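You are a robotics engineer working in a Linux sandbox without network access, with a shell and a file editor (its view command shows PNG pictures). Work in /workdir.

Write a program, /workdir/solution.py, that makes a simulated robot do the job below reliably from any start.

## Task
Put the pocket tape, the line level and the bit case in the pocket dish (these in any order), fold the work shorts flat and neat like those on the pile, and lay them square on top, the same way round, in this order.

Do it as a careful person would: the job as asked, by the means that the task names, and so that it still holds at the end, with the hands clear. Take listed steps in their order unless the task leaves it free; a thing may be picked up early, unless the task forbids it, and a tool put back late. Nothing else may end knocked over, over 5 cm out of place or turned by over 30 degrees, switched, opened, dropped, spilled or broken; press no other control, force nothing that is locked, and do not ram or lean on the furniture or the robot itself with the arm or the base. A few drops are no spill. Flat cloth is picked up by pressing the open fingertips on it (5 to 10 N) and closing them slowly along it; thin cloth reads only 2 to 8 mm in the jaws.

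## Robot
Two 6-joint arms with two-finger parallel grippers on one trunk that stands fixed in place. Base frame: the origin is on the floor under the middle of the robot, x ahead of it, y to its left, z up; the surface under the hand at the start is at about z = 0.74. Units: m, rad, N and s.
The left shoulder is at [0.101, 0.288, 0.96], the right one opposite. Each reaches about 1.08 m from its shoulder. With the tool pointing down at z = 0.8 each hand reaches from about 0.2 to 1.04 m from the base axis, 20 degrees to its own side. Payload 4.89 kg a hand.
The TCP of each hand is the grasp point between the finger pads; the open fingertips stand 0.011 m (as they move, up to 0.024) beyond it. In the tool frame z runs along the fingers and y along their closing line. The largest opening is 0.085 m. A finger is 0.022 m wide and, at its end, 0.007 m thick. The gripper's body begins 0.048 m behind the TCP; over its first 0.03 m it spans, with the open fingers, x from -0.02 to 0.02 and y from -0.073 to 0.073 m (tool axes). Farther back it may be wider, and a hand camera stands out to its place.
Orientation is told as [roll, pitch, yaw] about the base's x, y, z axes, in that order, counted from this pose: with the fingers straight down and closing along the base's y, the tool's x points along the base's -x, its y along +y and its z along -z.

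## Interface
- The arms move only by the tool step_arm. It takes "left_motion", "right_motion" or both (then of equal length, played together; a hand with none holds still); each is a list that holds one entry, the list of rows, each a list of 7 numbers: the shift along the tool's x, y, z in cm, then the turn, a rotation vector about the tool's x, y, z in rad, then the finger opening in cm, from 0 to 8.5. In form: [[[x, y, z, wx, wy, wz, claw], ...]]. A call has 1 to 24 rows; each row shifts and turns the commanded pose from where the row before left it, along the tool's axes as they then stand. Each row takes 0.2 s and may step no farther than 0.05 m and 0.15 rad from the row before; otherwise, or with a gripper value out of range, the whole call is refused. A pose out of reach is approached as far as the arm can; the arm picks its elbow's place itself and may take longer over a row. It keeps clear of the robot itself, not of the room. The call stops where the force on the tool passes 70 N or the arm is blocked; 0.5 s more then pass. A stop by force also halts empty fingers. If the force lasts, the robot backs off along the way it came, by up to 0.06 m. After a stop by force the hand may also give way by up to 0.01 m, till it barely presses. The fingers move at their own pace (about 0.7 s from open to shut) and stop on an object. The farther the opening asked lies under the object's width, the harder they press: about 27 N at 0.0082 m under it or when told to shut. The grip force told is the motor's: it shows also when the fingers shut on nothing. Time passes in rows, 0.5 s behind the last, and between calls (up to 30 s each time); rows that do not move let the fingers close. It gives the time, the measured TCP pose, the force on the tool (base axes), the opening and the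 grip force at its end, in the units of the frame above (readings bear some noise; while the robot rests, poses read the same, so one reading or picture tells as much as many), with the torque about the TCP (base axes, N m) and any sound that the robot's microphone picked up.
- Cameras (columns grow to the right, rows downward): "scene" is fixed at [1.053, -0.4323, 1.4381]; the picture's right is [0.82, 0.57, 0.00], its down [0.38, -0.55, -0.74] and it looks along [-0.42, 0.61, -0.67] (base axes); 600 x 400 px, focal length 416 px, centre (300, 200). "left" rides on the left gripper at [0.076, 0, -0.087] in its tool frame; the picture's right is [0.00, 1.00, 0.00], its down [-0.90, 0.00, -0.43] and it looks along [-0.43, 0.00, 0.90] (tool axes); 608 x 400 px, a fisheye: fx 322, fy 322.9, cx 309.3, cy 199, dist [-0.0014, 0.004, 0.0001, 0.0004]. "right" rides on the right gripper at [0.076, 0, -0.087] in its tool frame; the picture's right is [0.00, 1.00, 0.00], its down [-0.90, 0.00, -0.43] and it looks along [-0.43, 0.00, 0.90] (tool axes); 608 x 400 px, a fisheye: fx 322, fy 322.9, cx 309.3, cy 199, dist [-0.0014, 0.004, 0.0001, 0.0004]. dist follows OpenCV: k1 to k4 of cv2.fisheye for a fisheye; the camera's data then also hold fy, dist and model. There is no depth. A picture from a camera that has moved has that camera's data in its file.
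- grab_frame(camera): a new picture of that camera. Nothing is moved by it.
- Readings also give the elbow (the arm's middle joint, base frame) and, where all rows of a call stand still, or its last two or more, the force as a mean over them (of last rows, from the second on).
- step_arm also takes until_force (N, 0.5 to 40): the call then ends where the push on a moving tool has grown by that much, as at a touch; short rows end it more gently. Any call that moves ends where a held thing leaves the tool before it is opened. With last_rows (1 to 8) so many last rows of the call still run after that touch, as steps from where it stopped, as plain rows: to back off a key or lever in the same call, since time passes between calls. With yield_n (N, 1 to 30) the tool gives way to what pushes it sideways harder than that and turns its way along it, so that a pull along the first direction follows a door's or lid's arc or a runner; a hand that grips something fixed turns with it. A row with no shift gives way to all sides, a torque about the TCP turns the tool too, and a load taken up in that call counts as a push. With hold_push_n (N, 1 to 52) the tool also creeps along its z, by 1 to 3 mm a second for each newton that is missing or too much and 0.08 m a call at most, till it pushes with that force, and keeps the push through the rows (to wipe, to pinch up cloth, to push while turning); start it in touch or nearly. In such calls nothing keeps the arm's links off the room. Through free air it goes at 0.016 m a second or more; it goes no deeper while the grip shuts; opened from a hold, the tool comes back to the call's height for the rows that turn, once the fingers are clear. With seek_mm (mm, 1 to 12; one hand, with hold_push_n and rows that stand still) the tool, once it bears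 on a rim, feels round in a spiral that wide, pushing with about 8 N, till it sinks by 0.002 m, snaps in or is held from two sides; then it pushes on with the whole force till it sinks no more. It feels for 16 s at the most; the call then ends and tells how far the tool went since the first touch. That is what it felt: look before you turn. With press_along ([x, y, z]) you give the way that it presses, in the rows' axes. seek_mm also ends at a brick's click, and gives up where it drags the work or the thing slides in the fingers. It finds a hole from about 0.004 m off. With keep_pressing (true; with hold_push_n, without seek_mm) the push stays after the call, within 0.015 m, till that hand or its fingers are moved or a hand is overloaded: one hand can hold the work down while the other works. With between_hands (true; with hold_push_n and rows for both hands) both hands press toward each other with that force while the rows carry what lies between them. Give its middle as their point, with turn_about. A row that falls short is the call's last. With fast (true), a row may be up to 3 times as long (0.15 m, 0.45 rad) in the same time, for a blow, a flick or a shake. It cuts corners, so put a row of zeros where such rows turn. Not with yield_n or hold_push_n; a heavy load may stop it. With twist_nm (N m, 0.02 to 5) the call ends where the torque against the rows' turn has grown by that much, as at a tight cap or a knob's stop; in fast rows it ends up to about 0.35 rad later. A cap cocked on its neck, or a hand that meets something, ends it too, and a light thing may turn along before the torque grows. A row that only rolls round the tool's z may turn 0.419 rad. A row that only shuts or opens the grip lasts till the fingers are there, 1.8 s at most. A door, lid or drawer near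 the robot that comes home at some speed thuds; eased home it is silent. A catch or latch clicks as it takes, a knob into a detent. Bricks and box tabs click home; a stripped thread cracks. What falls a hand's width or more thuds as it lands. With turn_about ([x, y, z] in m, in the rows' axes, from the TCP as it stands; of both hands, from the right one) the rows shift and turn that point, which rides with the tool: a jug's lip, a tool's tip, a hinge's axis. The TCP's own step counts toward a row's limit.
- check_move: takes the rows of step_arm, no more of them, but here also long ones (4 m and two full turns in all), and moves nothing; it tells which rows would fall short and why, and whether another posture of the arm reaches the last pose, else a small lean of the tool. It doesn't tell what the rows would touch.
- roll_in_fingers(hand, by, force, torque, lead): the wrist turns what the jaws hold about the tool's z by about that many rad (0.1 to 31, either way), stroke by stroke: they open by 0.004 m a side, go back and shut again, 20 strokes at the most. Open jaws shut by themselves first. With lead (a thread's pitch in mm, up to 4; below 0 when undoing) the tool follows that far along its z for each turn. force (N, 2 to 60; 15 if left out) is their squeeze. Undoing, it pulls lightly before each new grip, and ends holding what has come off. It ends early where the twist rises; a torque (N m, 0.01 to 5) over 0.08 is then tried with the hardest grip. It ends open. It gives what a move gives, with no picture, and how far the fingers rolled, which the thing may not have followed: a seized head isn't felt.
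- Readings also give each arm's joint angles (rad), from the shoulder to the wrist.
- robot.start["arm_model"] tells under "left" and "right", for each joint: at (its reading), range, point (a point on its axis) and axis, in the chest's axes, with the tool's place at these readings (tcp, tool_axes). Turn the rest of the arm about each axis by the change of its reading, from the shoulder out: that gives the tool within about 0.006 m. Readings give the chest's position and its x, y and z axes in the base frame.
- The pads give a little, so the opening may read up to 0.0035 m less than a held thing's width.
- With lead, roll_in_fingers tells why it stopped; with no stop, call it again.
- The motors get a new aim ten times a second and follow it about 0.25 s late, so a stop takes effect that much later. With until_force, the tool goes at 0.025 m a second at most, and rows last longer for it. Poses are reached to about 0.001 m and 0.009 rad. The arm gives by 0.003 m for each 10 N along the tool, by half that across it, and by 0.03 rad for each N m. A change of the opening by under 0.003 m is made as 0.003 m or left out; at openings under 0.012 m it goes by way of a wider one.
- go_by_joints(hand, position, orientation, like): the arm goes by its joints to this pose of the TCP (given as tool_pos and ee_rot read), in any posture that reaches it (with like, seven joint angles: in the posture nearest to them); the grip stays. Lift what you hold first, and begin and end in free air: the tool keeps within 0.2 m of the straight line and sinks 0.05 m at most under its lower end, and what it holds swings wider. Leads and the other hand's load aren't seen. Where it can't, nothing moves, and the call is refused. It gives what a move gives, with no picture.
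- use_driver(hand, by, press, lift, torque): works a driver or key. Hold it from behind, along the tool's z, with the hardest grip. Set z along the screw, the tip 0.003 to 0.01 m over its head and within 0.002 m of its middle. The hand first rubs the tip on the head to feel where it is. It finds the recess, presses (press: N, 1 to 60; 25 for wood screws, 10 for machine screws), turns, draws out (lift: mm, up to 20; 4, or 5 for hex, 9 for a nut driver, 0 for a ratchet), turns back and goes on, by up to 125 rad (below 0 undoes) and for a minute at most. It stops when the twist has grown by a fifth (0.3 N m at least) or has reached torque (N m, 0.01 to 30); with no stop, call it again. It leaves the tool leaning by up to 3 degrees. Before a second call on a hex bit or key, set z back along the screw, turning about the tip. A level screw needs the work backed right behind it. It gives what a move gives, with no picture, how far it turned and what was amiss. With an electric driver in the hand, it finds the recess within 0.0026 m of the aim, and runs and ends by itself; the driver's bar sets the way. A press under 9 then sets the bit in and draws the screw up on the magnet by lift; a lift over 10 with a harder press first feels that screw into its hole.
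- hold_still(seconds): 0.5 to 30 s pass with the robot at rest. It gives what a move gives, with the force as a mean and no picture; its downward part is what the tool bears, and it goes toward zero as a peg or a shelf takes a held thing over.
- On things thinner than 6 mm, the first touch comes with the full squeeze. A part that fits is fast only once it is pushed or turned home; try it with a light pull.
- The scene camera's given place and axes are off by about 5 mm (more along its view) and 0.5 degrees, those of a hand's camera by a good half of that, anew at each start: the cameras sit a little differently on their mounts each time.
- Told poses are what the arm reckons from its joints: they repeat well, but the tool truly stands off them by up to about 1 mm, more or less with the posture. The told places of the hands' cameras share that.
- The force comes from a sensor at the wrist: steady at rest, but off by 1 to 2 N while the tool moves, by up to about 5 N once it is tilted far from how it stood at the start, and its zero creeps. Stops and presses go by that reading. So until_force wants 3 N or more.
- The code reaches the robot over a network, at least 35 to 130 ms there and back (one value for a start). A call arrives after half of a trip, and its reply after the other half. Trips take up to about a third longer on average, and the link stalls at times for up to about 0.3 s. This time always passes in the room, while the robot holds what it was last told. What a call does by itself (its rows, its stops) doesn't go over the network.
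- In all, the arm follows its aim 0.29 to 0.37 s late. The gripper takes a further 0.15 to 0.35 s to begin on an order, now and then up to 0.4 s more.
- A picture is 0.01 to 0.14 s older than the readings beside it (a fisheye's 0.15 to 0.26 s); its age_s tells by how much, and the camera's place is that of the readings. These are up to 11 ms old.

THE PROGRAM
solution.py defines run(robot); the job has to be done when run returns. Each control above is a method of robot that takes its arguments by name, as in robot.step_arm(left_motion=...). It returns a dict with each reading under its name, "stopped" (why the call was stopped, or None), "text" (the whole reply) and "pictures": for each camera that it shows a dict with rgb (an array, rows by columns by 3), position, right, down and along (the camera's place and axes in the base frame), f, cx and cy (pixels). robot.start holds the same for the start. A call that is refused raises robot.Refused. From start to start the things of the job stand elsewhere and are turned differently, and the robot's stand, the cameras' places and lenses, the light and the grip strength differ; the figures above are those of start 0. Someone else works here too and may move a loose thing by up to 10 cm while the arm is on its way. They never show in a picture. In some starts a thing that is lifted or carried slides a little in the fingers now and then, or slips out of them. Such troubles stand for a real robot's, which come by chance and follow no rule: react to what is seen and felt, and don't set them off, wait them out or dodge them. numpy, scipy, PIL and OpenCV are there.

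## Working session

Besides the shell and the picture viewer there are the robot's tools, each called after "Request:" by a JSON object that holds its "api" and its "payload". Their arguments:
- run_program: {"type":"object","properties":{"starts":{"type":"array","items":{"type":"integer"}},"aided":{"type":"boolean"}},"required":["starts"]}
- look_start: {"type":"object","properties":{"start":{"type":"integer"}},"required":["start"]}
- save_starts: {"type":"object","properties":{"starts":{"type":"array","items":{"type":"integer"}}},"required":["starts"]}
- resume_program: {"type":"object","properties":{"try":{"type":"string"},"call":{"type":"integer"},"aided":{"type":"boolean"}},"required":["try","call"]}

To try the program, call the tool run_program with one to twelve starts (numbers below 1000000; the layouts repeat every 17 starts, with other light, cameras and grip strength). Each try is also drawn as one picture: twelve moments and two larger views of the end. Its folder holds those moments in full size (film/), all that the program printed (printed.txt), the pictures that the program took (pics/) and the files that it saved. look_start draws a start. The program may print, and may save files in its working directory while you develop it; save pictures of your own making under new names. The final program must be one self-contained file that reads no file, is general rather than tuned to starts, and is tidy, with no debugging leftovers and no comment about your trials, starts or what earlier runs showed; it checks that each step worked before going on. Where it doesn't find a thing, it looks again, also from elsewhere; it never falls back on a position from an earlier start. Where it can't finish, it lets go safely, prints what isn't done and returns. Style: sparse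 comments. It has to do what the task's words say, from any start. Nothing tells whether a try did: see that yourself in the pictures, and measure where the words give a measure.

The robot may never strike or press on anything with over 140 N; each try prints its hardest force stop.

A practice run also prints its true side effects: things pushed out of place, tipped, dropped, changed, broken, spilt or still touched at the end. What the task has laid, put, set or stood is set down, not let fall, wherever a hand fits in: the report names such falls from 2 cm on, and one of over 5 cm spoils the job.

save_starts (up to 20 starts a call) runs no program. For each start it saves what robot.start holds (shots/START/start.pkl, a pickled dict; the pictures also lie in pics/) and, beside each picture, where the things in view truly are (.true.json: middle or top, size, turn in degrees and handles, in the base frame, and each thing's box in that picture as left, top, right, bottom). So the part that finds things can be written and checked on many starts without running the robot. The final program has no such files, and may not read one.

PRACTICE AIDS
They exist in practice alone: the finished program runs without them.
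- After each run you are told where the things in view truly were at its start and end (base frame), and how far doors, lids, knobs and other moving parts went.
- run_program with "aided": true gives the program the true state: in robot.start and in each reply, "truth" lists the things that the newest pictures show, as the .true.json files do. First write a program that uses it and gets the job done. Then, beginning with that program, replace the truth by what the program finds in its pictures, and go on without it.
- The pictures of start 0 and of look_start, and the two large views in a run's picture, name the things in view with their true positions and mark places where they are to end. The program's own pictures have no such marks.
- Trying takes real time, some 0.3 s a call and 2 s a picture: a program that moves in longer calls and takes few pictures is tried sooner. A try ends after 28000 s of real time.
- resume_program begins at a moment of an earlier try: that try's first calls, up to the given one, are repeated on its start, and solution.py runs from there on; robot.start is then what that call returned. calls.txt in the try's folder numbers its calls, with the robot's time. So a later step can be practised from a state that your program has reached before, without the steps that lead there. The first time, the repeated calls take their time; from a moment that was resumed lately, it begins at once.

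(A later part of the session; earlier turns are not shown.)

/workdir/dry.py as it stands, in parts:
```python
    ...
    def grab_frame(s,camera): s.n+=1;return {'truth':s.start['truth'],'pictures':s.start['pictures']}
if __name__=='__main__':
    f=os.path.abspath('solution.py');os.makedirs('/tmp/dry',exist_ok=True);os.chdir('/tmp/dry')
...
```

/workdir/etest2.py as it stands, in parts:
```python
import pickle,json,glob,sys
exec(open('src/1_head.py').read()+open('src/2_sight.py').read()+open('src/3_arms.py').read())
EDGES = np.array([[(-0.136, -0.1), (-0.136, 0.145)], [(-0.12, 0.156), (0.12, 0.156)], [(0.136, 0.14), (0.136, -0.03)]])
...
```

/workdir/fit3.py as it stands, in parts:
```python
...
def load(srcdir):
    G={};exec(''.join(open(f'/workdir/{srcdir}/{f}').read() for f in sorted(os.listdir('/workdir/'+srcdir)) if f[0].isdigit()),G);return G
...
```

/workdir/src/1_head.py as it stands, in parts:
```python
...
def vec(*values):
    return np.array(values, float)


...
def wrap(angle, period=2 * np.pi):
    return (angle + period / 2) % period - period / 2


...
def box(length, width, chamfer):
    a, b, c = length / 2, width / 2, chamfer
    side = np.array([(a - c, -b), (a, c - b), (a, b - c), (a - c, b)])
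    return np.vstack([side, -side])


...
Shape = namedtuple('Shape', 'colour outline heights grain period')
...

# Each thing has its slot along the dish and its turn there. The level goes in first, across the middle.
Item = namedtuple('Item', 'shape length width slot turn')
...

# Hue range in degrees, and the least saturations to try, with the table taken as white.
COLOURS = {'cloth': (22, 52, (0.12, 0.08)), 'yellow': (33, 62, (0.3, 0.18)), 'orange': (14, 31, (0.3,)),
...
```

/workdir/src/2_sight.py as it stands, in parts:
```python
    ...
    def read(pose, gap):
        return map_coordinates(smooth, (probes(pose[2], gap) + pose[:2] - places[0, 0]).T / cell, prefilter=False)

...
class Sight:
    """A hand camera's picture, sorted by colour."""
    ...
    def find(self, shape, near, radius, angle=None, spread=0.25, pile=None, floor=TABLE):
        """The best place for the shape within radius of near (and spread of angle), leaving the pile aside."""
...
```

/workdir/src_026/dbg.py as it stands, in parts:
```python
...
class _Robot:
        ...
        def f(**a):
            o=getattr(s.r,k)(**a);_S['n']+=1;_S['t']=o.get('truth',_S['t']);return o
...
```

```bash
cd /workdir && cat src/5_cloth.py
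```

```text
SHORTS_VIEWS = [view((0.76, -0.15), 1.17), view((0.78, -0.1), 1.1), view((0.8, -0.3), 1.1)]
PILE_VIEWS = [view((0.78, -0.67), 1.1), view((0.7, -0.75), 1.1), view((0.8, -0.52), 1.1)]
ASIDE = Pose(vec(0.7, 0.3, 0.97), tool(-0.6), WIDE)

# The folded shorts are towed by a corner, opposite the waist's. They swing about a pivot, like a trailer on its axle.
CORNER, WAIST = vec(-0.118, -0.091), vec(0.135, 0.156)
DRAWBAR, TRAIL = 0.175, 0.85


def pinch(rig, hand, xy, z, axes, claw, force, to=0.0, hover=0.025):
    """Presses the open fingertips on the cloth and closes them slowly along it."""
    rig.move(hand, touching(xy, z + hover, axes, claw), touching(xy, z - 0.001, axes, claw))
    openings = [*np.linspace(claw, to, int(np.ceil((claw - to) / 0.7)) + 1)[1:], to, to]
    down = {} if axes[2, 2] < -0.999 else {'press_along': (-UP @ axes).tolist()}
    rig.play({hand: [rig.aim[hand]._replace(claw=opening) for opening in openings]}, hold_push_n=force, **down)


def take(rig, hand, xy, z, axes, claw, force, least, hover=0.025):
    """Pinches until the jaws hold all the layers."""
    for more in (0, 2, 4):
        with suppress(Failed):
            pinch(rig, hand, xy, z, axes, claw, force + more, hover=hover)
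            if least <= rig.opening(hand) < 0.025:
                return
        rig.move(hand, Pose(claw=claw / 2), Pose(claw=claw), touching(xy, z + hover, axes, claw))
    raise Failed('the fingers do not get hold of the cloth')


def release(rig, hands, way, stroke=0.03):
    """Opens slowly and draws the fingers out along the way, which smooths the pinched ridge."""
    ways = {}
    for hand in hands:
        tips, axes = rig.tips(hand), rig.aim[hand].axes
        ways[hand] = [Pose(claw=1.5), Pose(claw=3)] + [
            rig.reach(hand, tips[:2] + way * stroke * part, tips[2] + rise, axes, 3)
            for part, rise in ((0.33, 0.002), (0.67, 0.004), (1, 0.008), (1, 0.06))]
    rig.go(ways)


def let_go(rig):
    """Brings what the hands hold down over the table and frees them."""
    shut = [hand for hand in HANDS if rig.aim[hand].claw == 0 and rig.tips(hand)[2] > PILE_TOP + 0.04]
    if shut:
        ahead = vec(max(0.0, 0.75 - np.mean([rig.tips(hand)[0] for hand in shut])), 0, 0)
        sink = min(rig.tips(hand)[2] for hand in shut) - PILE_TOP - 0.04
        rig.go({hand: [Pose(rig.aim[hand].tcp + ahead), Pose(rig.aim[hand].tcp + ahead - sink * UP)] for hand in shut})
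    for hand in HANDS:
        set_free(rig, hand)


def carry_ridge(rig, half, stations, step=0.04):
    """Takes a ridge of cloth, held at both ends, through stations (middle, height, angle, each hand's axes on it)."""
    rig.go({hand: [rig.reach(hand, middle + side * half * unit(angle), z, tool(angle) @ DOWN @ grips[hand])
                   for middle, z, angle, grips in stations]
            for hand, side in zip(HANDS, (-1, 1))}, step)


def find_pile(rig):
    pile = rig.search('right', PILE_VIEWS, 'the pile', PILE, vec(0.8, -0.67), 0.25)
    closer = look_at_pile(rig, pile).find(PILE, pile.xy, 0.11, pile.angle)
    return closer if closer.score > SEEN else pile


def look_at_pile(rig, pile):
    return rig.look('right', rig.reach('right', pile.xy - (0.01, 0), 1.09, tool(0, 0.1, np.pi), WIDE))


def find_shorts(rig, pile, folds):
    """How many folds the shorts have, as many as before or one more, and their place."""
    stages = [(OPEN, vec(0.66, -0.15), 0.2, 0, 0.6), (HALF, vec(0.82, 0.12), 0.2, -1.35, 0.4),
              (FOLDED, pile.xy + (0.06, 0.28), 0.25, 0.5, 0.8)]
    for pose in SHORTS_VIEWS:
        sight = rig.look('right', pose)
        places = [sight.find(*stage, pile) for stage in stages[folds:folds + 2]]
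        best = np.argmax([place.score for place in places])
        if places[best].score > SEEN:
            return folds + best, places[best]
    raise Failed('cannot find the shorts lying flat')


def confirm(rig, shape, place, tolerance):
    """A last look from close by, in case the shorts have been moved."""
    seen = rig.look('left').find(shape, place.xy, 0.11, place.angle, 0.1)
    if seen.score > SEEN and np.linalg.norm(seen.at(0.15, 0) - place.at(0.15, 0)) > tolerance:
        raise Failed('the shorts have been moved')


def fold_lengthwise(rig, shorts, dish):
    """Lifts the shorts by their middle line, so that the halves hang together, and drapes them over the table's edge."""
    angle, along = shorts.angle, 0.45
    while np.linalg.norm(shorts.at(along, 0) - rig.shoulder['right'][:2]) > 1.055:
        along -= 0.005
    hem, waist, half = shorts.at(0.04, 0), shorts.at(along, 0), (along - 0.04) / 2
    upright, sideways = tool(angle), tool(angle, 0.6, angle - np.pi / 2)
    forward = rig.lean_to('right', waist, TABLE + 0.004, angle, angle)
    rig.go({'left': [touching(hem, TABLE + 0.18, upright, WIDE), touching(hem, TABLE + 0.08, upright, WIDE), Pose()],
            'right': [Pose(vec(*shorts.at(0.26, -0.25), TABLE + 0.16), forward, 6)]})
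    confirm(rig, OPEN, shorts, 0.015)

    # The first stroke draws both legs together, the second takes them.
    pinch(rig, 'left', hem, TABLE + 0.004, upright, WIDE, 6, to=2)
    rig.move('left', Pose(vec(*hem, TABLE + 0.045)), Pose(claw=7), Pose())
    take(rig, 'left', hem, TABLE + 0.004, upright, 7, 8, 0.003, hover=0.015)
    rig.go({'left': [rig.reach('left', hem, TABLE + 0.03, sideways)],
            'right': [Pose(vec(*shorts.at(0.33, -0.12), TABLE + 0.1))]})
    take(rig, 'right', waist, TABLE + 0.004, forward, 6, 8, 0.0055)

    laid, middle = -1.3, (hem + waist) / 2
    way = unit(laid + np.pi / 2)
    end = vec(0.865, min(middle[1] + 0.05, min(dish.at(*corner)[1] for corner in DISH.outline) - 0.26))
    start, hung = end - 0.4 * way, middle - (0.14, 0)
    low = {'left': tool(-angle) @ DOWN @ sideways, 'right': tool(-angle) @ DOWN @ forward}
    rising, high = {**low, 'right': tool(0, 0.3)}, {'left': tool(), 'right': tool(0, 0.3)}
    carry_ridge(rig, half, [(middle - (0.04, 0), TABLE + 0.09, angle, low),
                            (middle - (0.08, 0), TABLE + 0.19, angle / 2 - 0.25, rising),
                            (hung, TABLE + 0.3, -0.6, rising)]
                + [(hung + (start - hung) * t, TABLE + 0.32, -0.6 + (laid + 0.6) * t, high) for t in (0.33, 0.66, 1)])
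    carry_ridge(rig, half, [(start + way * far, TABLE + height, laid, high)
                            for far, height in ((0, 0.14), (0.1, 0.14), (0.27, 0.06), (0.37, 0.017), (0.4, 0.017))])
    release(rig, HANDS, way, 0.07)


def held_at(grip, angle):
    return Place(grip - turned(CORNER, angle), angle)


def fold_across(rig, half, pile):
    """Lifts the shorts across the crotch and lays them by the pile, waist on top. The right hand keeps hold."""
    inner, outer = half.at(0.208, -0.035), half.at(0.195, -0.255)
    angle = bearing(outer - inner)
    axes = {'left': rig.lean_to('left', inner, TABLE + 0.008, angle, angle + np.pi),
            'right': tool(angle + np.pi, 0.5, angle + np.pi)}
    rig.go({'left': [Pose(vec(0.72, 0.15, 0.92), tool(-2), 7), touching(inner, TABLE + 0.08, axes['left'], 7), Pose()],
            'right': [Pose(vec(0.55, -0.3, 0.9), axes['right'], 7), touching(outer, TABLE + 0.08, axes['right'], 7)]})
    confirm(rig, HALF, half, 0.045)
    for hand, xy in zip(HANDS, (inner, outer)):
        take(rig, hand, xy, TABLE + 0.008, axes[hand], 7, 10, 0.006)

    heading, grip = 0.95, vec(0.9, pile.xy[1] + 0.33)
    laid, way = heading - np.pi / 2, -unit(heading)
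    end = grip - 0.11 * unit(laid)
    start, hung = end - 0.27 * way, vec(0.76, inner[1] + 0.03)
    low = {'left': tool(), 'right': tool(np.pi, 0.5, np.pi)}
    high = {'left': tool(0, 0.2), 'right': tool(np.pi)}
    carry_ridge(rig, 0.11, [((inner + outer) / 2, TABLE + 0.07, angle, low), (hung, TABLE + 0.18, angle + 0.4, low),
                            (hung, TABLE + 0.28, angle + 0.9, low)]
                + [(hung + (start - hung) * t, TABLE + 0.29, angle + 0.9 + (laid - angle - 0.9) * t, high)
                   for t in (0.33, 0.66, 1)])
    carry_ridge(rig, 0.11, [(start + way * 0.27 * t, TABLE + 0.29 - 0.265 * min(1, t / 0.87), laid, high)
                            for t in np.linspace(0, 1, 7)[1:]], 0.035)
    release(rig, ['left'], way)
    folded = held_at(grip, heading + 0.055)
    sight = rig.look('left', Pose(vec(0.66, 0.0, 0.95), tool(-0.5), WIDE), view((0.7, 0.0), 1.08, -0.2))
    if sight.find(FOLDED, folded.xy, 0.05, folded.angle).score < 0.4:
        raise Failed('the cross fold does not lie flat')
    return folded


def towing_path(start, goal, trail):
    """Places through which the shorts slide from start to goal, with the pivot trailing at that bearing."""
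    pivot = CORNER + DRAWBAR * unit(trail)
    way = goal.at(*pivot) - start.at(*pivot)
    length = np.linalg.norm(way)
    count = max(2, round(length / 0.028))
    t = (np.arange(count) + 0.5) / count

    def headings(bend, t):
        return start.angle + wrap(goal.angle - start.angle) * t + bend * np.sin(np.pi * t)

    def steps(bend):
        return -unit(headings(bend, t) + trail).T

    bend = min(np.linspace(-3, 3, 401) * length, key=lambda b: abs(wrap(bearing(steps(b).sum(0)) - bearing(way))))
    track = start.at(*pivot) + np.cumsum(steps(bend), 0) * length / np.linalg.norm(steps(bend).sum(0))
    return [Place(xy - turned(pivot, angle), angle) for xy, angle in zip(track, headings(bend, t + 0.5 / count))]


def towing_pose(rig, shorts, z):
    return rig.reach('right', shorts.at(*CORNER), z, tool(min(shorts.angle + np.pi / 2, 2.6)))


def take_corner(rig, shorts, pile):
    corner = shorts.at(*CORNER)
    z = (PILE_TOP if pile.covers(corner, PILE_SIZE, 0.04) else TABLE) + 0.018
    take(rig, 'right', corner, z, towing_pose(rig, shorts, z).axes, 7, 8, 0.006, hover=0.06)


def tow(rig, path, heights=repeat(TABLE + 0.065)):
    rig.move('right', *(towing_pose(rig, place, z) for place, z in zip(path, heights)), step=0.035)
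    if rig.opening('right') < 0.002:
        raise Failed('the cloth has left the fingers')


def watching(rig, pile):
    """The left hand's pose with its camera as nearly over the pile's left side as it gets."""
    spot = pile.at(0.02, 0.35)
    outward = bearing(spot - rig.shoulder['left'][:2])
    axes = tool(0.7, 0.5, outward)
    poses = [Pose(vec(*spot - back * unit(outward), 1.15) - axes @ (0.076, 0, -0.087), axes, WIDE)
             for back in np.arange(0, 0.6, 0.01)]
    return next(pose for pose in poses if rig.stretch('left', pose) < ARM - 0.005)


def swing(sight, shorts):
    """How far the towed shorts have swung from this place, by the waist's corner; 0 if that isn't seen."""
    local = grid(WAIST, 0.07, 0.001)
    colour = sight.sample(sight.saturation * sight.mask('cloth', 0.08), shorts.at(0, 0) + turned(local, shorts.angle),
                          TABLE + 0.012)
    cloth = local[binary_opening(colour > 0.6 * np.percentile(colour, 95), np.ones((3, 3)))]
    if not len(cloth):
        return 0.0
    tip = cloth[cloth.sum(1) > cloth.sum(1).max() - 0.006].mean(0) - CORNER
    print('swing', round(bearing(tip) - bearing(WAIST - CORNER), 3), np.linalg.norm(tip).round(3))
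    return bearing(tip) - bearing(WAIST - CORNER) if 0.31 < np.linalg.norm(tip) < 0.37 else 0.0


def lay_on_pile(rig, shorts, pile):
    """Tows the shorts onto the pile, steering step by step as they climb it, and lets go."""
    path = [shorts] + towing_path(shorts, pile, TRAIL)[:-7]
    tow(rig, path)
    rig.move('left', watching(rig, pile), Pose())
    shorts, trail = path[-1], TRAIL
    for gain in [0] + [2] * 11:
        off = swing(rig.look('left'), shorts)
        trail = np.clip(trail - gain * off, TRAIL - 0.2, TRAIL + 0.35)
        path = towing_path(held_at(shorts.at(*CORNER), shorts.angle + off), pile, trail)
        if len(path) == 2:
            break
        tow(rig, path[:1])
        shorts = path[0]
    print('end', pile.local(path[-1].xy).round(3), round(trail, 2))
    tow(rig, path[-2:], (PILE_TOP + 0.028, PILE_TOP + 0.021))
    release(rig, ['right'], -unit(pile.angle))
    rig.go({'left': [ASIDE], 'right': [Pose(rig.aim['right'].tcp + 0.05 * UP)]})


def overhang(sight, pile):
    """How far any cloth sticks out over the pile's sides."""
    local = grid((0, 0), 0.3, 0.002)
    cloth = sight.sample(sight.mask('cloth', 0.12), pile.xy + turned(local, pile.angle), PILE_TOP + 0.008) > 0.5
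    _, parts = cv2.connectedComponents(cv2.morphologyEx(cloth.astype(np.uint8), cv2.MORPH_OPEN, np.ones((5, 5))))
    return (np.abs(local[parts == parts[len(local) // 2, len(local) // 2]]) - PILE_SIZE / 2).max()


def stack_shorts(rig, dish):
    """Takes the shorts from however they lie to the next stage, until they are on the pile."""
    rig.move('left', ASIDE)
    pile, folds = find_pile(rig), 0
    for _ in range(6):
        folds, shorts = find_shorts(rig, pile, folds)
        try:
            if folds == 0:
                fold_lengthwise(rig, shorts, dish)
                rig.move('left', ASIDE)
                pile = find_pile(rig)
                continue
            if folds == 1:
                shorts = fold_across(rig, shorts, pile)
            else:
                take_corner(rig, shorts, pile)
            lay_on_pile(rig, shorts, pile)
            break
        except Failed as trouble:
            print(f'Once more with the shorts: {trouble}')
            let_go(rig)
            rig.move('left', ASIDE)
    else:
        raise Failed('the shorts keep getting away')
    over = overhang(look_at_pile(rig, pile), pile)
    print('overhang', round(over, 3))
    if over > 0.015:
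        raise Failed(f'they stick out by {100 * over:.1f} cm')
```

```bash
cd /workdir && cat src_026/4_items.py; cat dtest.py; ls runs runs/027* | head -80
```

```text
ITEM_AREA = vec(0.82, 0.3), 0.3
ITEM_VIEWS = [view((0.78, 0.3), 1.1), view((0.84, 0.2), 1.03), view((0.7, 0.36), 1.05), view((0.74, 0.1), 1.1)]
GRASP, CARRY = TABLE + 0.003, TABLE + 0.051


def survey(rig):
    """A picture from above, the dish, and the things that are seen."""
    dish, places = None, {}
    for pose in ITEM_VIEWS:
        sight = rig.look('left', pose)
        seen = sight.find(DISH, *ITEM_AREA)
        dish = dish or (seen if seen.score > SEEN else None)
        for name in ITEMS.keys() - places.keys():
            seen = sight.find(ITEMS[name].shape, *ITEM_AREA)
            if seen.score > SEEN:
                places[name] = seen, sight
        if dish and len(places) == len(ITEMS):
            break
    if not dish:
        raise Failed('cannot find the pocket dish')
    return dish, places


def in_dish(outline, place, dish):
    corners = dish.local(place.xy + turned(outline, place.angle))
    return (np.abs(corners) < DISH.outline.max(0) + 0.001).all()


def choose_grasp(item, place, sight):
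    """The turn, the shift along the thing and the gap beside it that keep the fingers off its neighbours."""
    finger = np.stack(np.meshgrid(np.linspace(-0.015, 0.015, 11), np.linspace(0, 0.013, 6)), -1)
    room = max(0.0, (item.length - item.width) / 4)

    def crowding(grasp):
        turn, shift, gap = grasp
        tips = np.vstack([(finger + (shift, item.width / 2 + gap)) * (1, side) for side in (-1, 1)])
        return sight.clutter(place.xy + turned(tips, place.angle + turn)).mean() - 5 * gap + 3 * abs(shift)

    return min(product(np.arange(0, np.pi - 0.1, item.shape.period), (0, room, -room), (0.011, 0.008, 0.005)),
               key=crowding)


def over(rig, xy, z, yaw, claw):
    """The left hand's pose at a small thing. Near the wall the wrist leans away from it."""
    away = np.clip((xy[1] - 0.41) / 0.3, 0, 0.2)
    return rig.reach('left', xy, z, tool(yaw, away, np.pi / 2), claw)


def pick(rig, item, place, sight):
    """Takes the thing by its sides, and gives the hand's yaw and how far from the middle it holds it."""
    turn, shift, gap = choose_grasp(item, place, sight)
    yaw = wrap(place.angle + turn, np.pi)
    offset = unit(place.angle + turn) @ unit(yaw) * shift
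    claw = 100 * (item.width + 2 * gap)
    close = rig.look('left', over(rig, place.xy, TABLE + 0.08, yaw, WIDE)).find(item.shape, place.xy, 0.02, place.angle)
    if close.score < SEEN:
        raise Failed('it has been moved')
    yaw += close.angle - place.angle
    xy = close.xy + offset * unit(yaw)
    grip = over(rig, xy, GRASP, yaw, 100 * item.width)
    rig.move('left', Pose(grip.tcp + 0.035 * UP, grip.axes), Pose(claw=claw))
    rig.move('left', Pose(grip.tcp), step=0.005, until_force=5)
    if rig.aim['left'].tcp[2] > grip.tcp[2] + 0.006:
        raise Failed('the fingers met something')
    rig.move('left', Pose(claw=0), Pose())
    if not 0.01 < rig.opening('left') < item.width + 0.012:
        raise Failed('the fingers missed it')
    rig.move('left', Pose(grip.tcp + (CARRY - GRASP) * UP), step=0.025)
    return yaw, offset


def put(rig, item, dish, yaw, offset):
    """Sets the held thing down in its part of the dish, or else takes it back."""
    def spot(z):
        heading = wrap(dish.angle, np.pi) + item.turn
        heading = yaw + wrap(heading - yaw, np.pi)
        middle = dish.xy + item.slot * unit(wrap(dish.angle, np.pi))
        return over(rig, middle + offset * unit(heading), z, heading, 100 * item.width)._replace(claw=0)

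    lifted = rig.aim['left']
    rig.move('left', spot(CARRY), Pose(), step=0.035)
    below = rig.look('left').find(DISH, dish.xy, 0.004, dish.angle, 0)
    if below.score > 0.5 and np.linalg.norm(below.xy - dish.xy) < 0.012:
        rig.move('left', spot(DISH_FLOOR - 0.002), step=0.005, until_force=4)
        # A thing that has slid in the fingers touches down early, but not above the rim.
        if rig.tips('left')[2] < DISH_RIM:
            return
    rig.move('left', spot(CARRY), lifted, step=0.035)
    raise Failed('it does not go into the dish')


def set_free(rig, hand):
    """Sets down whatever the hand holds, opens a little and rises."""
    if rig.aim[hand].claw == 0 and rig.opening(hand) > 0.002 and rig.tips(hand)[2] > DISH_FLOOR + 0.014:
        rig.move(hand, Pose(rig.aim[hand].tcp - (rig.tips(hand)[2] - GRASP) * UP), step=0.005, until_force=4)
    rig.move(hand, Pose(claw=min(WIDE, 100 * rig.opening(hand) + 1.2)))
    rig.move(hand, Pose(rig.aim[hand].tcp + max(0.0, TABLE + 0.08 - rig.tips(hand)[2]) * UP))


def fill_dish(rig):
    """Puts the pocket things in the dish, and gives the dish and the names of those that are not in it."""
    tries = dict.fromkeys(ITEMS, 0)
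    while True:
        dish, places = survey(rig)
        # A thing that keeps lying against the dish's wall counts by its middle part.
        missing = [name for name, item in ITEMS.items() if name not in places
                   or not in_dish(item.shape.outline * (1 if tries[name] < 4 else 0.4), places[name][0], dish)]
        name = next((name for name in missing if name in places and tries[name] < 7), None)
        if name is None:
            return dish, missing
        tries[name] += 1
        try:
            put(rig, ITEMS[name], dish, *pick(rig, ITEMS[name], *places[name]))
        except Failed as trouble:
            print(f'Once more with the {name}: {trouble}')
        set_free(rig, 'left')
"close looks of a drop test with truth"
import pickle,json,glob,sys,os,re
exec(''.join(open(f'/workdir/src/{f}').read() for f in sorted(os.listdir('/workdir/src')) if f[0].isdigit()))
rows=[]
for d in sys.argv[1].split(','):
    ims=[];F=sorted(glob.glob(f'runs/{d}/c*.pkl'));lo=int(sys.argv[2]) if len(sys.argv)>2 else 0
    for g in F:
        r=pickle.load(open(g,'rb'))
        if not r['who'].startswith('survey') or int(g[-7:-4])<lo: continue
        T={t['name']:t for t in r['truth']}
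        if 'dish' not in T: continue
        s=Sight(r['pictures']['left']);c=vec(*T['dish']['centre'][:2]) if 'centre' in T['dish'] else vec(*T['dish']['top'][:2])
        im=np.ascontiguousarray(s.sample(s.camera['rgb'],grid(c,.12,.0014)[::-1,::-1],.76).astype(np.uint8)[:,:,::-1])
        cv2.putText(im,d[9:]+' '+g[-7:-4],(3,12),0,.4,(0,0,0),1);ims.append(im)
    ims=ims[:10];rows.append(np.hstack(ims+[ims[0]*0]*(10-len(ims))))
cv2.imwrite('v/a.png',np.vstack(rows))
runs:
002_start1
003_start1
004_start0
004_start2
004_start3
004_start4
004_start5
004_start6
004_start7
004_start8
006_start1
006_start10
006_start26
006_start6
006_start7
006_start8
007_start1
007_start10
007_start26
007_start6
007_start7
007_start8
008_start1
008_start10
008_start26
008_start6
008_start7
008_start8
009_start1
009_start10
009_start26
009_start6
009_start7
009_start8
010_start11
010_start12
010_start2
010_start4
010_start7
010_start9
011_start1
011_start10
011_start4
011_start6
011_start7
011_start8
012_start17
012_start18
012_start20
012_start21
012_start22
012_start23
012_start25
012_start27
012_start30
012_start31
012_start32
012_start33
013_start2
013_start3
013_start31
013_start33
013_start7
013_start9
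014_start11
014_start2
014_start31
014_start33
014_start4
014_start7
015_start4
016_start11
016_start2
016_start31
016_start33
016_start4
016_start7
017_start7
018_start2
```

```bash
cd /workdir && ls runs | grep 027 && python3 - <<'E'
import pickle,glob
F=sorted(glob.glob('runs/027_start0/c*.pkl'));print(len(F))
r=pickle.load(open(F[-1],'rb'));print(r['who']);
for t in r['truth']: print(t)
E
python3 dtest.py 027_start0,027_start1,027_start2,027_start3,027_start4,027_start5 && echo ok
```

```text
027_start0
027_start1
027_start10
027_start11
027_start2
027_start3
027_start4
027_start5
027_start6
027_start7
027_start8
027_start9
23
survey<fill_dish<_main
{'name': 'pocket tape', 'centre': [0.855, 0.247, 0.756], 'size': [0.053, 0.048, 0.024], 'yaw': -180.0, 'tilt': 180, 'foot_top_z': [0.744, 0.768]}
{'name': 'dish', 'top': [0.899, 0.249, 0.744], 'size': [0.114, 0.164], 'yaw': -88.0}
{'name': 'line level', 'centre': [0.902, 0.251, 0.753], 'size': [0.075, 0.016, 0.018], 'yaw': 92.0, 'tilt': 0, 'foot_top_z': [0.744, 0.762]}
{'name': 'bit case', 'centre': [0.87, 0.248, 0.777], 'size': [0.052, 0.03, 0.018], 'yaw': 166.0, 'tilt': 0, 'foot_top_z': [0.768, 0.786]}
{'name': 'work shorts', 'centre': [0.858, -0.14, 0.743], 'corners': [[1.099, 0.055, 0.751], [0.62, 0.177, 0.747], [0.62, -0.457, 0.746], [1.1, -0.338, 0.747]], 'top_z': 0.758, 'own_corners': [[0.62, 0.177, 0.747], [0.62, -0.457, 0.746], [1.1, -0.338, 0.747], [1.099, 0.055, 0.751]], 'lies_open': 1.0, 'neck': [1.1, -0.14, 0.742]}
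{'name': 'pocket dish', 'centre': [0.899, 0.249, 0.755], 'size': [0.12, 0.17, 0.03], 'yaw': -88.0, 'tilt': 0, 'foot_top_z': [0.74, 0.77]}
{'name': 'folded shorts', 'centre': [0.824, -0.639, 0.764], 'size': [0.317, 0.278, 0.016], 'yaw': -96.0, 'tilt': 0, 'foot_top_z': [0.756, 0.772]}
{'name': 'folded shorts', 'centre': [0.829, -0.645, 0.748], 'size': [0.317, 0.278, 0.016], 'yaw': -99.0, 'tilt': 0, 'foot_top_z': [0.74, 0.756]}
ok
```

View /workdir/v/a.png

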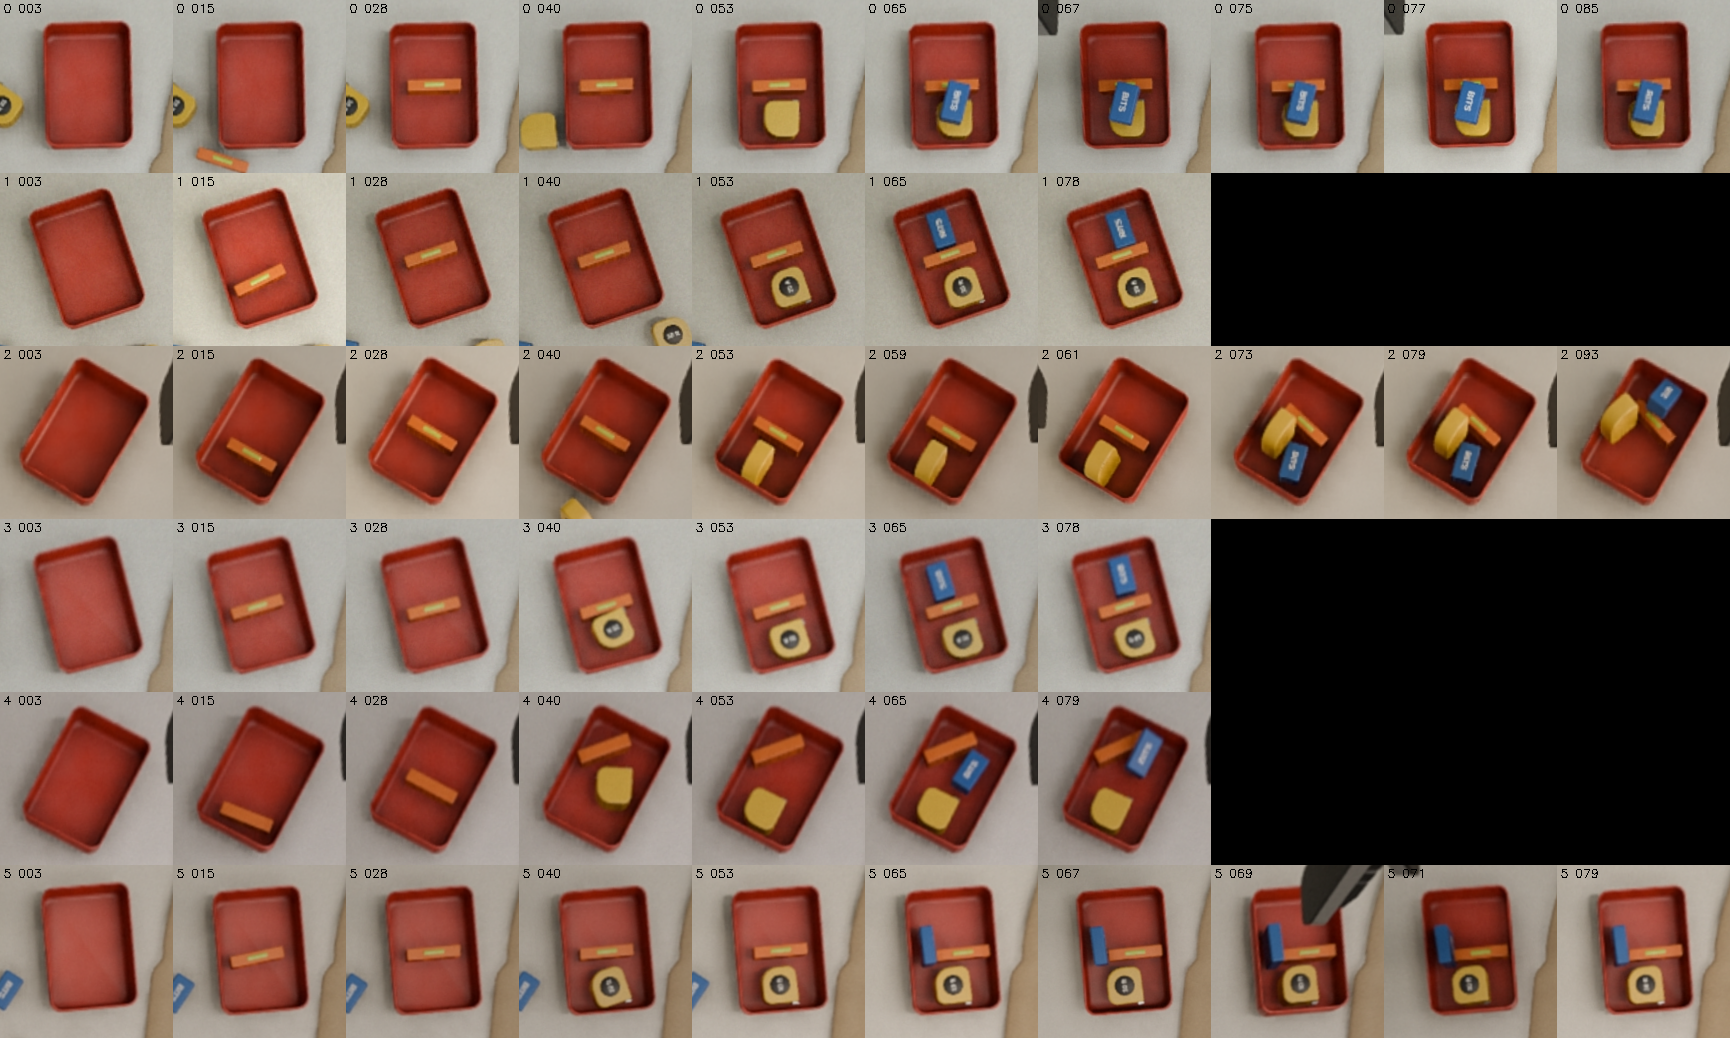

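```bash
cd /workdir && cp -r src src_027 && python3 - <<'E'
import re
p='src/1_head.py';s=open(p).read()
a=s.index("# Each thing has its slot");b=s.index("# Hue range")
s=s[:a]+'''
def solid(colour, length, width, height, chamfer=0.001):
    return Shape(colour, box(length, width, chamfer), (height / 6, height), 0.003, np.pi)


def size_of(shape):
    return np.ptp(shape.outline, axis=0)


# Each thing as it lies flat and on its edge, then its slot along the dish and its turn there.
Item = namedtuple('Item', 'shapes slot turn')
ITEMS = {
    'line level': Item([solid('orange', 0.075, 0.016, 0.018)], 0.0, np.pi / 2),
    'pocket tape': Item([solid('yellow', 0.051, 0.05, 0.022, 0.009), solid('yellow', 0.05, 0.023, 0.042)], -0.045, 0.0),
    'bit case': Item([solid('blue', 0.052, 0.03, 0.018), solid('blue', 0.052, 0.018, 0.03)], 0.045, 0.0),
}

'''+s[b:]
open(p,'w').write(s)
E
cat > otest.py <<'E'
"item templates against truth in survey pictures"
import pickle,glob,sys,os
exec(''.join(open(f'/workdir/src/{f}').read() for f in sorted(os.listdir('/workdir/src')) if f[0] in '123'))
from multiprocessing import Pool
def one(g):
    r=pickle.load(open(g,'rb'))
    if not r['who'].startswith('survey'): return []
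    T={t['name']:t for t in r['truth']};s=Sight(r['pictures']['left']);out=[]
    for n,it in ITEMS.items():
        if n not in T: continue
        t=T[n];P=[s.find(sh,vec(.82,.3),.3) for sh in it.shapes]
        out.append((g[5:-4],n,t['tilt'],round(t['foot_top_z'][0],3),round(t['foot_top_z'][1],3),[(round(p.score,2),round(1000*np.linalg.norm(p.xy-t['centre'][:2]),1),round(np.degrees(wrap(p.angle-np.radians(t['yaw']),np.pi/2)))) for p in P]))
    return out
if __name__=='__main__':
    cv2.setNumThreads(1)
    F=sorted(glob.glob(f'runs/{sys.argv[1]}_start*/c*.pkl'))
    R=sum(Pool(os.cpu_count()).map(one,F),[]);pickle.dump(R,open('v/otest.pkl','wb'))
    seen=set()
    for n in ITEMS:
        N=[r for r in R if r[1]==n and (r[2]<5 or r[2]>175 or (n=='line level' and abs(r[2]-90)<5)) and r[3]<.747]
        print(n,len(N),'flat score pct',np.percentile([r[5][0][0] for r in N],[0,5,25,50]),'err',np.percentile([r[5][0][1] for r in N],[50,95,100]),'ang',np.percentile([abs(r[5][0][2]) for r in N],[50,95,100]),'alt-flat',np.percentile([r[5][-1][0]-r[5][0][0] for r in N],[50,95,100]))
        for r in R:
            k=(r[0].split('/')[0],)+r[1:5]
            if r[1]==n and r not in N and k not in seen: seen.add(k);print('  ',r[0],*r[2:5],*[tuple(map(float,x)) for x in r[5]])
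E
nproc; time python3 otest.py 027
```

```text
2
line level 284 flat score pct [0.3  0.37 0.65 0.98] err [  3.2   111.985 122.5  ] ang [ 1. 36. 37.] alt-flat [0. 0. 0.]
pocket tape 114 flat score pct [0.54  0.6   0.815 1.   ] err [ 2.85  13.435 13.9  ] ang [1. 7. 8.] alt-flat [-0.27    0.0435  0.09  ]
   027_start10/c040 90 0.74 0.798 (0.51, 5.0, -3.0) (0.94, 3.3, -1.0)
   027_start2/c040 90 0.74 0.788 (0.56, 10.7, 5.0) (0.98, 2.0, -5.0)
   027_start2/c053 90 0.744 0.792 (0.63, 222.2, 33.0) (0.76, 1.0, 0.0)
   027_start6/c040 90 0.744 0.792 (0.48, 7.8, 44.0) (0.97, 3.6, 3.0)
   027_start6/c155 90 0.741 0.795 (0.45, 16.1, -44.0) (1.0, 7.0, 2.0)
   027_start8/c054 47 0.744 0.799 (0.53, 15.7, 1.0) (0.95, 2.5, 1.0)
   027_start8/c071 90 0.744 0.797 (0.51, 2.0, 2.0) (0.94, 7.2, -3.0)
   027_start8/c203 90 0.736 0.805 (0.52, 14.5, 3.0) (0.67, 9.6, 1.0)
   027_start9/c051 90 0.74 0.788 (0.57, 4.4, 3.0) (1.0, 4.7, 2.0)
bit case 221 flat score pct [0.33 0.38 0.79 1.  ] err [  3.5 397.7 468.6] ang [ 1. 10. 35.] alt-flat [-0.33  0.1   0.26]
   027_start0/c065 0 0.768 0.786 (1.0, 11.0, 0.0) (0.5, 12.8, -1.0)
   027_start10/c092 90 0.74 0.77 (0.52, 6.0, 0.0) (1.0, 0.5, 1.0)
   027_start2/c093 22 0.744 0.782 (0.61, 15.2, -6.0) (0.52, 7.9, -20.0)
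   027_start4/c079 22 0.744 0.782 (1.0, 8.1, 0.0) (0.66, 5.4, 16.0)
   027_start5/c065 90 0.744 0.774 (0.47, 4.7, 1.0) (0.84, 3.0, -1.0)
   027_start6/c094 90 0.744 0.796 (0.46, 8.4, -43.0) (0.53, 17.5, -41.0)
   027_start7/c065 0 0.77 0.788 (1.0, 9.0, 0.0) (0.64, 10.9, 1.0)
   027_start7/c078 0 0.76 0.778 (0.98, 10.7, 1.0) (0.97, 6.4, 0.0)
real	1m50.217s
user	3m6.553s
sys	0m16.210s
```

```bash
cd /workdir && python3 - <<'E'
import pickle,collections
R=pickle.load(open('v/otest.pkl','rb'))
seen=collections.Counter()
for r in R:
    if (r[5][0][0]<.62 or r[5][0][1]>8) and r[3]<.747 and (r[2]<5 or r[2]>175 or r[1]=='line level'):
        k=(r[0].split('/')[0],r[1]);seen[k]+=1
        if seen[k]<7: print(r[0],r[1],*r[2:5],*[tuple(map(float,x)) for x in r[5]])
print(seen)
E
```

```text
027_start0/c065 line level 0 0.744 0.762 (0.56, 3.0, 1.0)
027_start0/c065 pocket tape 180 0.744 0.768 (0.57, 4.0, -6.0) (0.51, 234.6, 1.0)
027_start0/c067 pocket tape 180 0.744 0.768 (0.59, 2.8, -3.0) (0.48, 15.2, 18.0)
027_start0/c075 line level 0 0.744 0.762 (0.57, 2.8, 0.0)
027_start0/c075 pocket tape 180 0.744 0.768 (0.54, 4.0, -4.0) (0.54, 235.5, 0.0)
027_start0/c077 pocket tape 180 0.744 0.768 (0.6, 3.1, -4.0) (0.52, 8.6, 36.0)
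027_start0/c085 line level 0 0.744 0.762 (0.54, 3.0, 0.0)
027_start0/c085 pocket tape 180 0.744 0.768 (0.56, 5.2, -2.0) (0.5, 234.7, 0.0)
027_start0/c087 pocket tape 180 0.744 0.768 (0.6, 2.1, -2.0) (0.44, 12.3, -3.0)
027_start0/c095 line level 0 0.744 0.762 (0.54, 4.1, 0.0)
027_start10/c044 line level 0 0.744 0.762 (0.6, 1.3, 0.0)
027_start2/c107 bit case 0 0.744 0.762 (0.53, 0.9, -1.0) (0.7, 5.5, 0.0)
027_start2/c109 bit case 0 0.744 0.762 (0.57, 7.9, 5.0) (0.78, 3.2, 2.0)
027_start2/c111 bit case 0 0.744 0.762 (1.0, 11.1, 1.0) (0.98, 9.4, 4.0)
027_start2/c125 bit case 0 0.744 0.762 (0.54, 7.5, 4.0) (0.7, 6.5, 0.0)
027_start2/c127 bit case 0 0.744 0.762 (0.58, 8.1, 5.0) (0.77, 4.5, 2.0)
027_start2/c129 bit case 0 0.744 0.762 (0.72, 11.1, -3.0) (0.89, 9.4, -2.0)
027_start5/c069 pocket tape 0 0.744 0.768 (0.65, 11.0, -2.0) (0.63, 4.9, 16.0)
027_start5/c083 pocket tape 0 0.744 0.768 (0.66, 9.9, -2.0) (0.66, 5.5, 16.0)
027_start5/c097 pocket tape 0 0.744 0.768 (0.65, 10.3, -1.0) (0.64, 5.5, 17.0)
027_start5/c111 pocket tape 0 0.744 0.768 (0.66, 10.1, -2.0) (0.64, 5.3, 17.0)
027_start6/c042 bit case 0 0.74 0.758 (0.37, 462.0, 10.0) (0.47, 457.0, 12.0)
027_start6/c054 bit case 0 0.74 0.758 (0.37, 461.3, 10.0) (0.47, 456.4, 12.0)
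027_start6/c066 bit case 0 0.74 0.758 (0.4, 397.7, 5.0) (0.47, 394.6, 4.0)
027_start6/c078 bit case 0 0.74 0.758 (0.38, 461.2, 10.0) (0.47, 456.2, 12.0)
027_start6/c098 line level 90 0.744 0.76 (0.6, 4.8, -2.0)
027_start6/c124 line level 90 0.744 0.76 (0.67, 8.3, -1.0)
027_start6/c124 bit case 180 0.744 0.762 (0.68, 9.5, 0.0) (0.67, 7.3, 4.0)
027_start6/c159 line level 90 0.744 0.76 (0.65, 18.2, -3.0)
027_start6/c169 line level 90 0.744 0.76 (0.63, 21.1, -5.0)
027_start6/c187 line level 90 0.744 0.76 (0.63, 15.4, -3.0)
027_start7/c065 pocket tape 180 0.744 0.768 (0.61, 1.6, 0.0) (0.51, 10.5, -2.0)
027_start7/c078 line level 90 0.744 0.76 (0.38, 112.5, -36.0)
027_start7/c080 line level 90 0.744 0.76 (0.37, 112.0, -36.0)
027_start7/c082 line level 90 0.744 0.76 (0.31, 104.3, 19.0)
027_start7/c082 pocket tape 180 0.744 0.768 (0.69, 13.8, 2.0) (0.63, 178.7, -3.0)
027_start7/c084 line level 90 0.744 0.76 (0.36, 78.6, -37.0)
027_start7/c084 pocket tape 180 0.744 0.768 (0.69, 9.5, -1.0) (0.73, 2.9, 5.0)
027_start7/c090 line level 90 0.744 0.76 (0.38, 112.8, -37.0)
027_start7/c092 line level 90 0.744 0.76 (0.37, 111.8, -36.0)
027_start7/c094 pocket tape 180 0.744 0.768 (0.7, 13.4, 1.0) (0.63, 140.3, 32.0)
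027_start7/c096 pocket tape 180 0.744 0.768 (0.67, 9.5, -1.0) (0.76, 2.7, 6.0)
027_start7/c106 pocket tape 180 0.744 0.768 (0.66, 13.9, 1.0) (0.59, 9.1, 8.0)
027_start8/c077 line level 180 0.744 0.762 (0.44, 64.1, 1.0)
027_start8/c097 line level 180 0.744 0.762 (0.5, 32.0, 24.0)
027_start8/c117 line level 180 0.744 0.762 (0.44, 61.2, 19.0)
027_start8/c137 line level 180 0.744 0.762 (0.47, 69.2, 23.0)
027_start8/c157 line level 180 0.744 0.762 (0.51, 65.3, -35.0)
027_start8/c177 line level 180 0.744 0.762 (0.52, 67.6, -15.0)
027_start8/c209 bit case 0 0.744 0.762 (0.43, 83.6, -23.0) (0.46, 89.7, -24.0)
027_start8/c229 bit case 0 0.744 0.762 (0.43, 83.6, -24.0) (0.46, 89.6, -25.0)
027_start8/c249 bit case 0 0.744 0.762 (0.43, 143.3, -4.0) (0.46, 147.8, -5.0)
027_start8/c263 bit case 0 0.744 0.762 (0.42, 148.5, -4.0) (0.46, 153.0, -5.0)
027_start8/c277 bit case 0 0.744 0.762 (0.42, 149.9, -4.0) (0.46, 154.3, -5.0)
027_start8/c291 bit case 0 0.744 0.762 (0.43, 150.9, -4.0) (0.46, 155.4, -5.0)
027_start9/c053 bit case 0 0.74 0.758 (0.39, 403.5, 27.0) (0.45, 456.6, 35.0)
027_start9/c071 bit case 0 0.74 0.758 (0.33, 466.8, -35.0) (0.39, 460.1, -25.0)
027_start9/c073 line level 90 0.744 0.76 (0.53, 5.6, -9.0)
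027_start9/c084 bit case 0 0.74 0.758 (0.38, 401.4, 26.0) (0.37, 459.7, -24.0)
027_start9/c086 line level 90 0.744 0.76 (0.53, 6.7, 8.0)
027_start9/c097 bit case 0 0.74 0.758 (0.38, 400.0, 27.0) (0.37, 459.6, -25.0)
027_start9/c099 line level 90 0.744 0.76 (0.54, 6.9, 8.0)
027_start9/c110 bit case 0 0.74 0.758 (0.38, 401.3, 27.0) (0.47, 397.4, 28.0)
027_start9/c112 line level 90 0.744 0.76 (0.52, 6.7, 8.0)
027_start9/c120 bit case 0 0.74 0.758 (0.38, 400.6, 27.0) (0.36, 458.8, -24.0)
027_start9/c122 line level 90 0.744 0.76 (0.52, 6.5, 8.0)
027_start9/c135 line level 90 0.744 0.76 (0.55, 6.8, 8.0)
Counter({('027_start7', 'line level'): 28, ('027_start8', 'line level'): 16, ('027_start2', 'bit case'): 14, ('027_start7', 'pocket tape'): 12, ('027_start9', 'bit case'): 10, ('027_start8', 'bit case'): 9, ('027_start9', 'line level'): 9, ('027_start0', 'pocket tape'): 8, ('027_start6', 'bit case'): 5, ('027_start6', 'line level'): 5, ('027_start0', 'line level'): 4, ('027_start5', 'pocket tape'): 4, ('027_start10', 'line level'): 1})
```

```bash
cd /workdir && python3 - <<'E'
import pickle,cv2,numpy as np
ims=[]
for g in ['027_start9/c053','027_start6/c042','027_start7/c078','027_start8/c209','027_start8/c077','027_start2/c053']:
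    r=pickle.load(open(f'runs/{g}.pkl','rb'));ims.append(r['pictures']['left']['rgb'][:,:,::-1])
    print(g,[(t['name'],t['centre']) for t in r['truth'] if t['name'] in('bit case','line level','pocket tape','pocket dish')],np.round(r['pictures']['left']['position'],2))
cv2.imwrite('v/a.png',np.vstack([np.hstack(ims[:3]),np.hstack(ims[3:])]))
E
```

```text
027_start9/c053 [('pocket tape', [0.859, 0.164, 0.764]), ('line level', [0.893, 0.246, 0.752]), ('bit case', [0.639, 0.171, 0.749]), ('pocket dish', [0.956, 0.234, 0.755])] [0.77 0.2  1.12]
027_start6/c042 [('pocket tape', [0.863, 0.269, 0.768]), ('line level', [0.9, 0.25, 0.752]), ('bit case', [0.624, 0.287, 0.749]), ('pocket dish', [0.9, 0.251, 0.755])] [0.77 0.2  1.12]
027_start7/c078 [('pocket tape', [0.839, 0.223, 0.756]), ('line level', [0.931, 0.264, 0.752]), ('bit case', [0.926, 0.268, 0.769]), ('pocket dish', [0.887, 0.25, 0.755])] [0.71 0.3  1.19]
027_start8/c209 [('pocket tape', [1.021, 0.379, 0.771]), ('line level', [0.983, 0.295, 0.753]), ('bit case', [0.99, 0.336, 0.753])] [0.67 0.11 1.2 ]
027_start8/c077 [('pocket tape', [0.887, 0.342, 0.77]), ('line level', [0.958, 0.338, 0.753]), ('bit case', [0.725, 0.302, 0.749])] [0.67 0.11 1.19]
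027_start2/c053 [('pocket tape', [0.916, 0.279, 0.768]), ('line level', [0.962, 0.25, 0.753]), ('bit case', [0.657, 0.338, 0.749]), ('pocket dish', [0.963, 0.249, 0.755])] [0.72 0.3  1.19]
```

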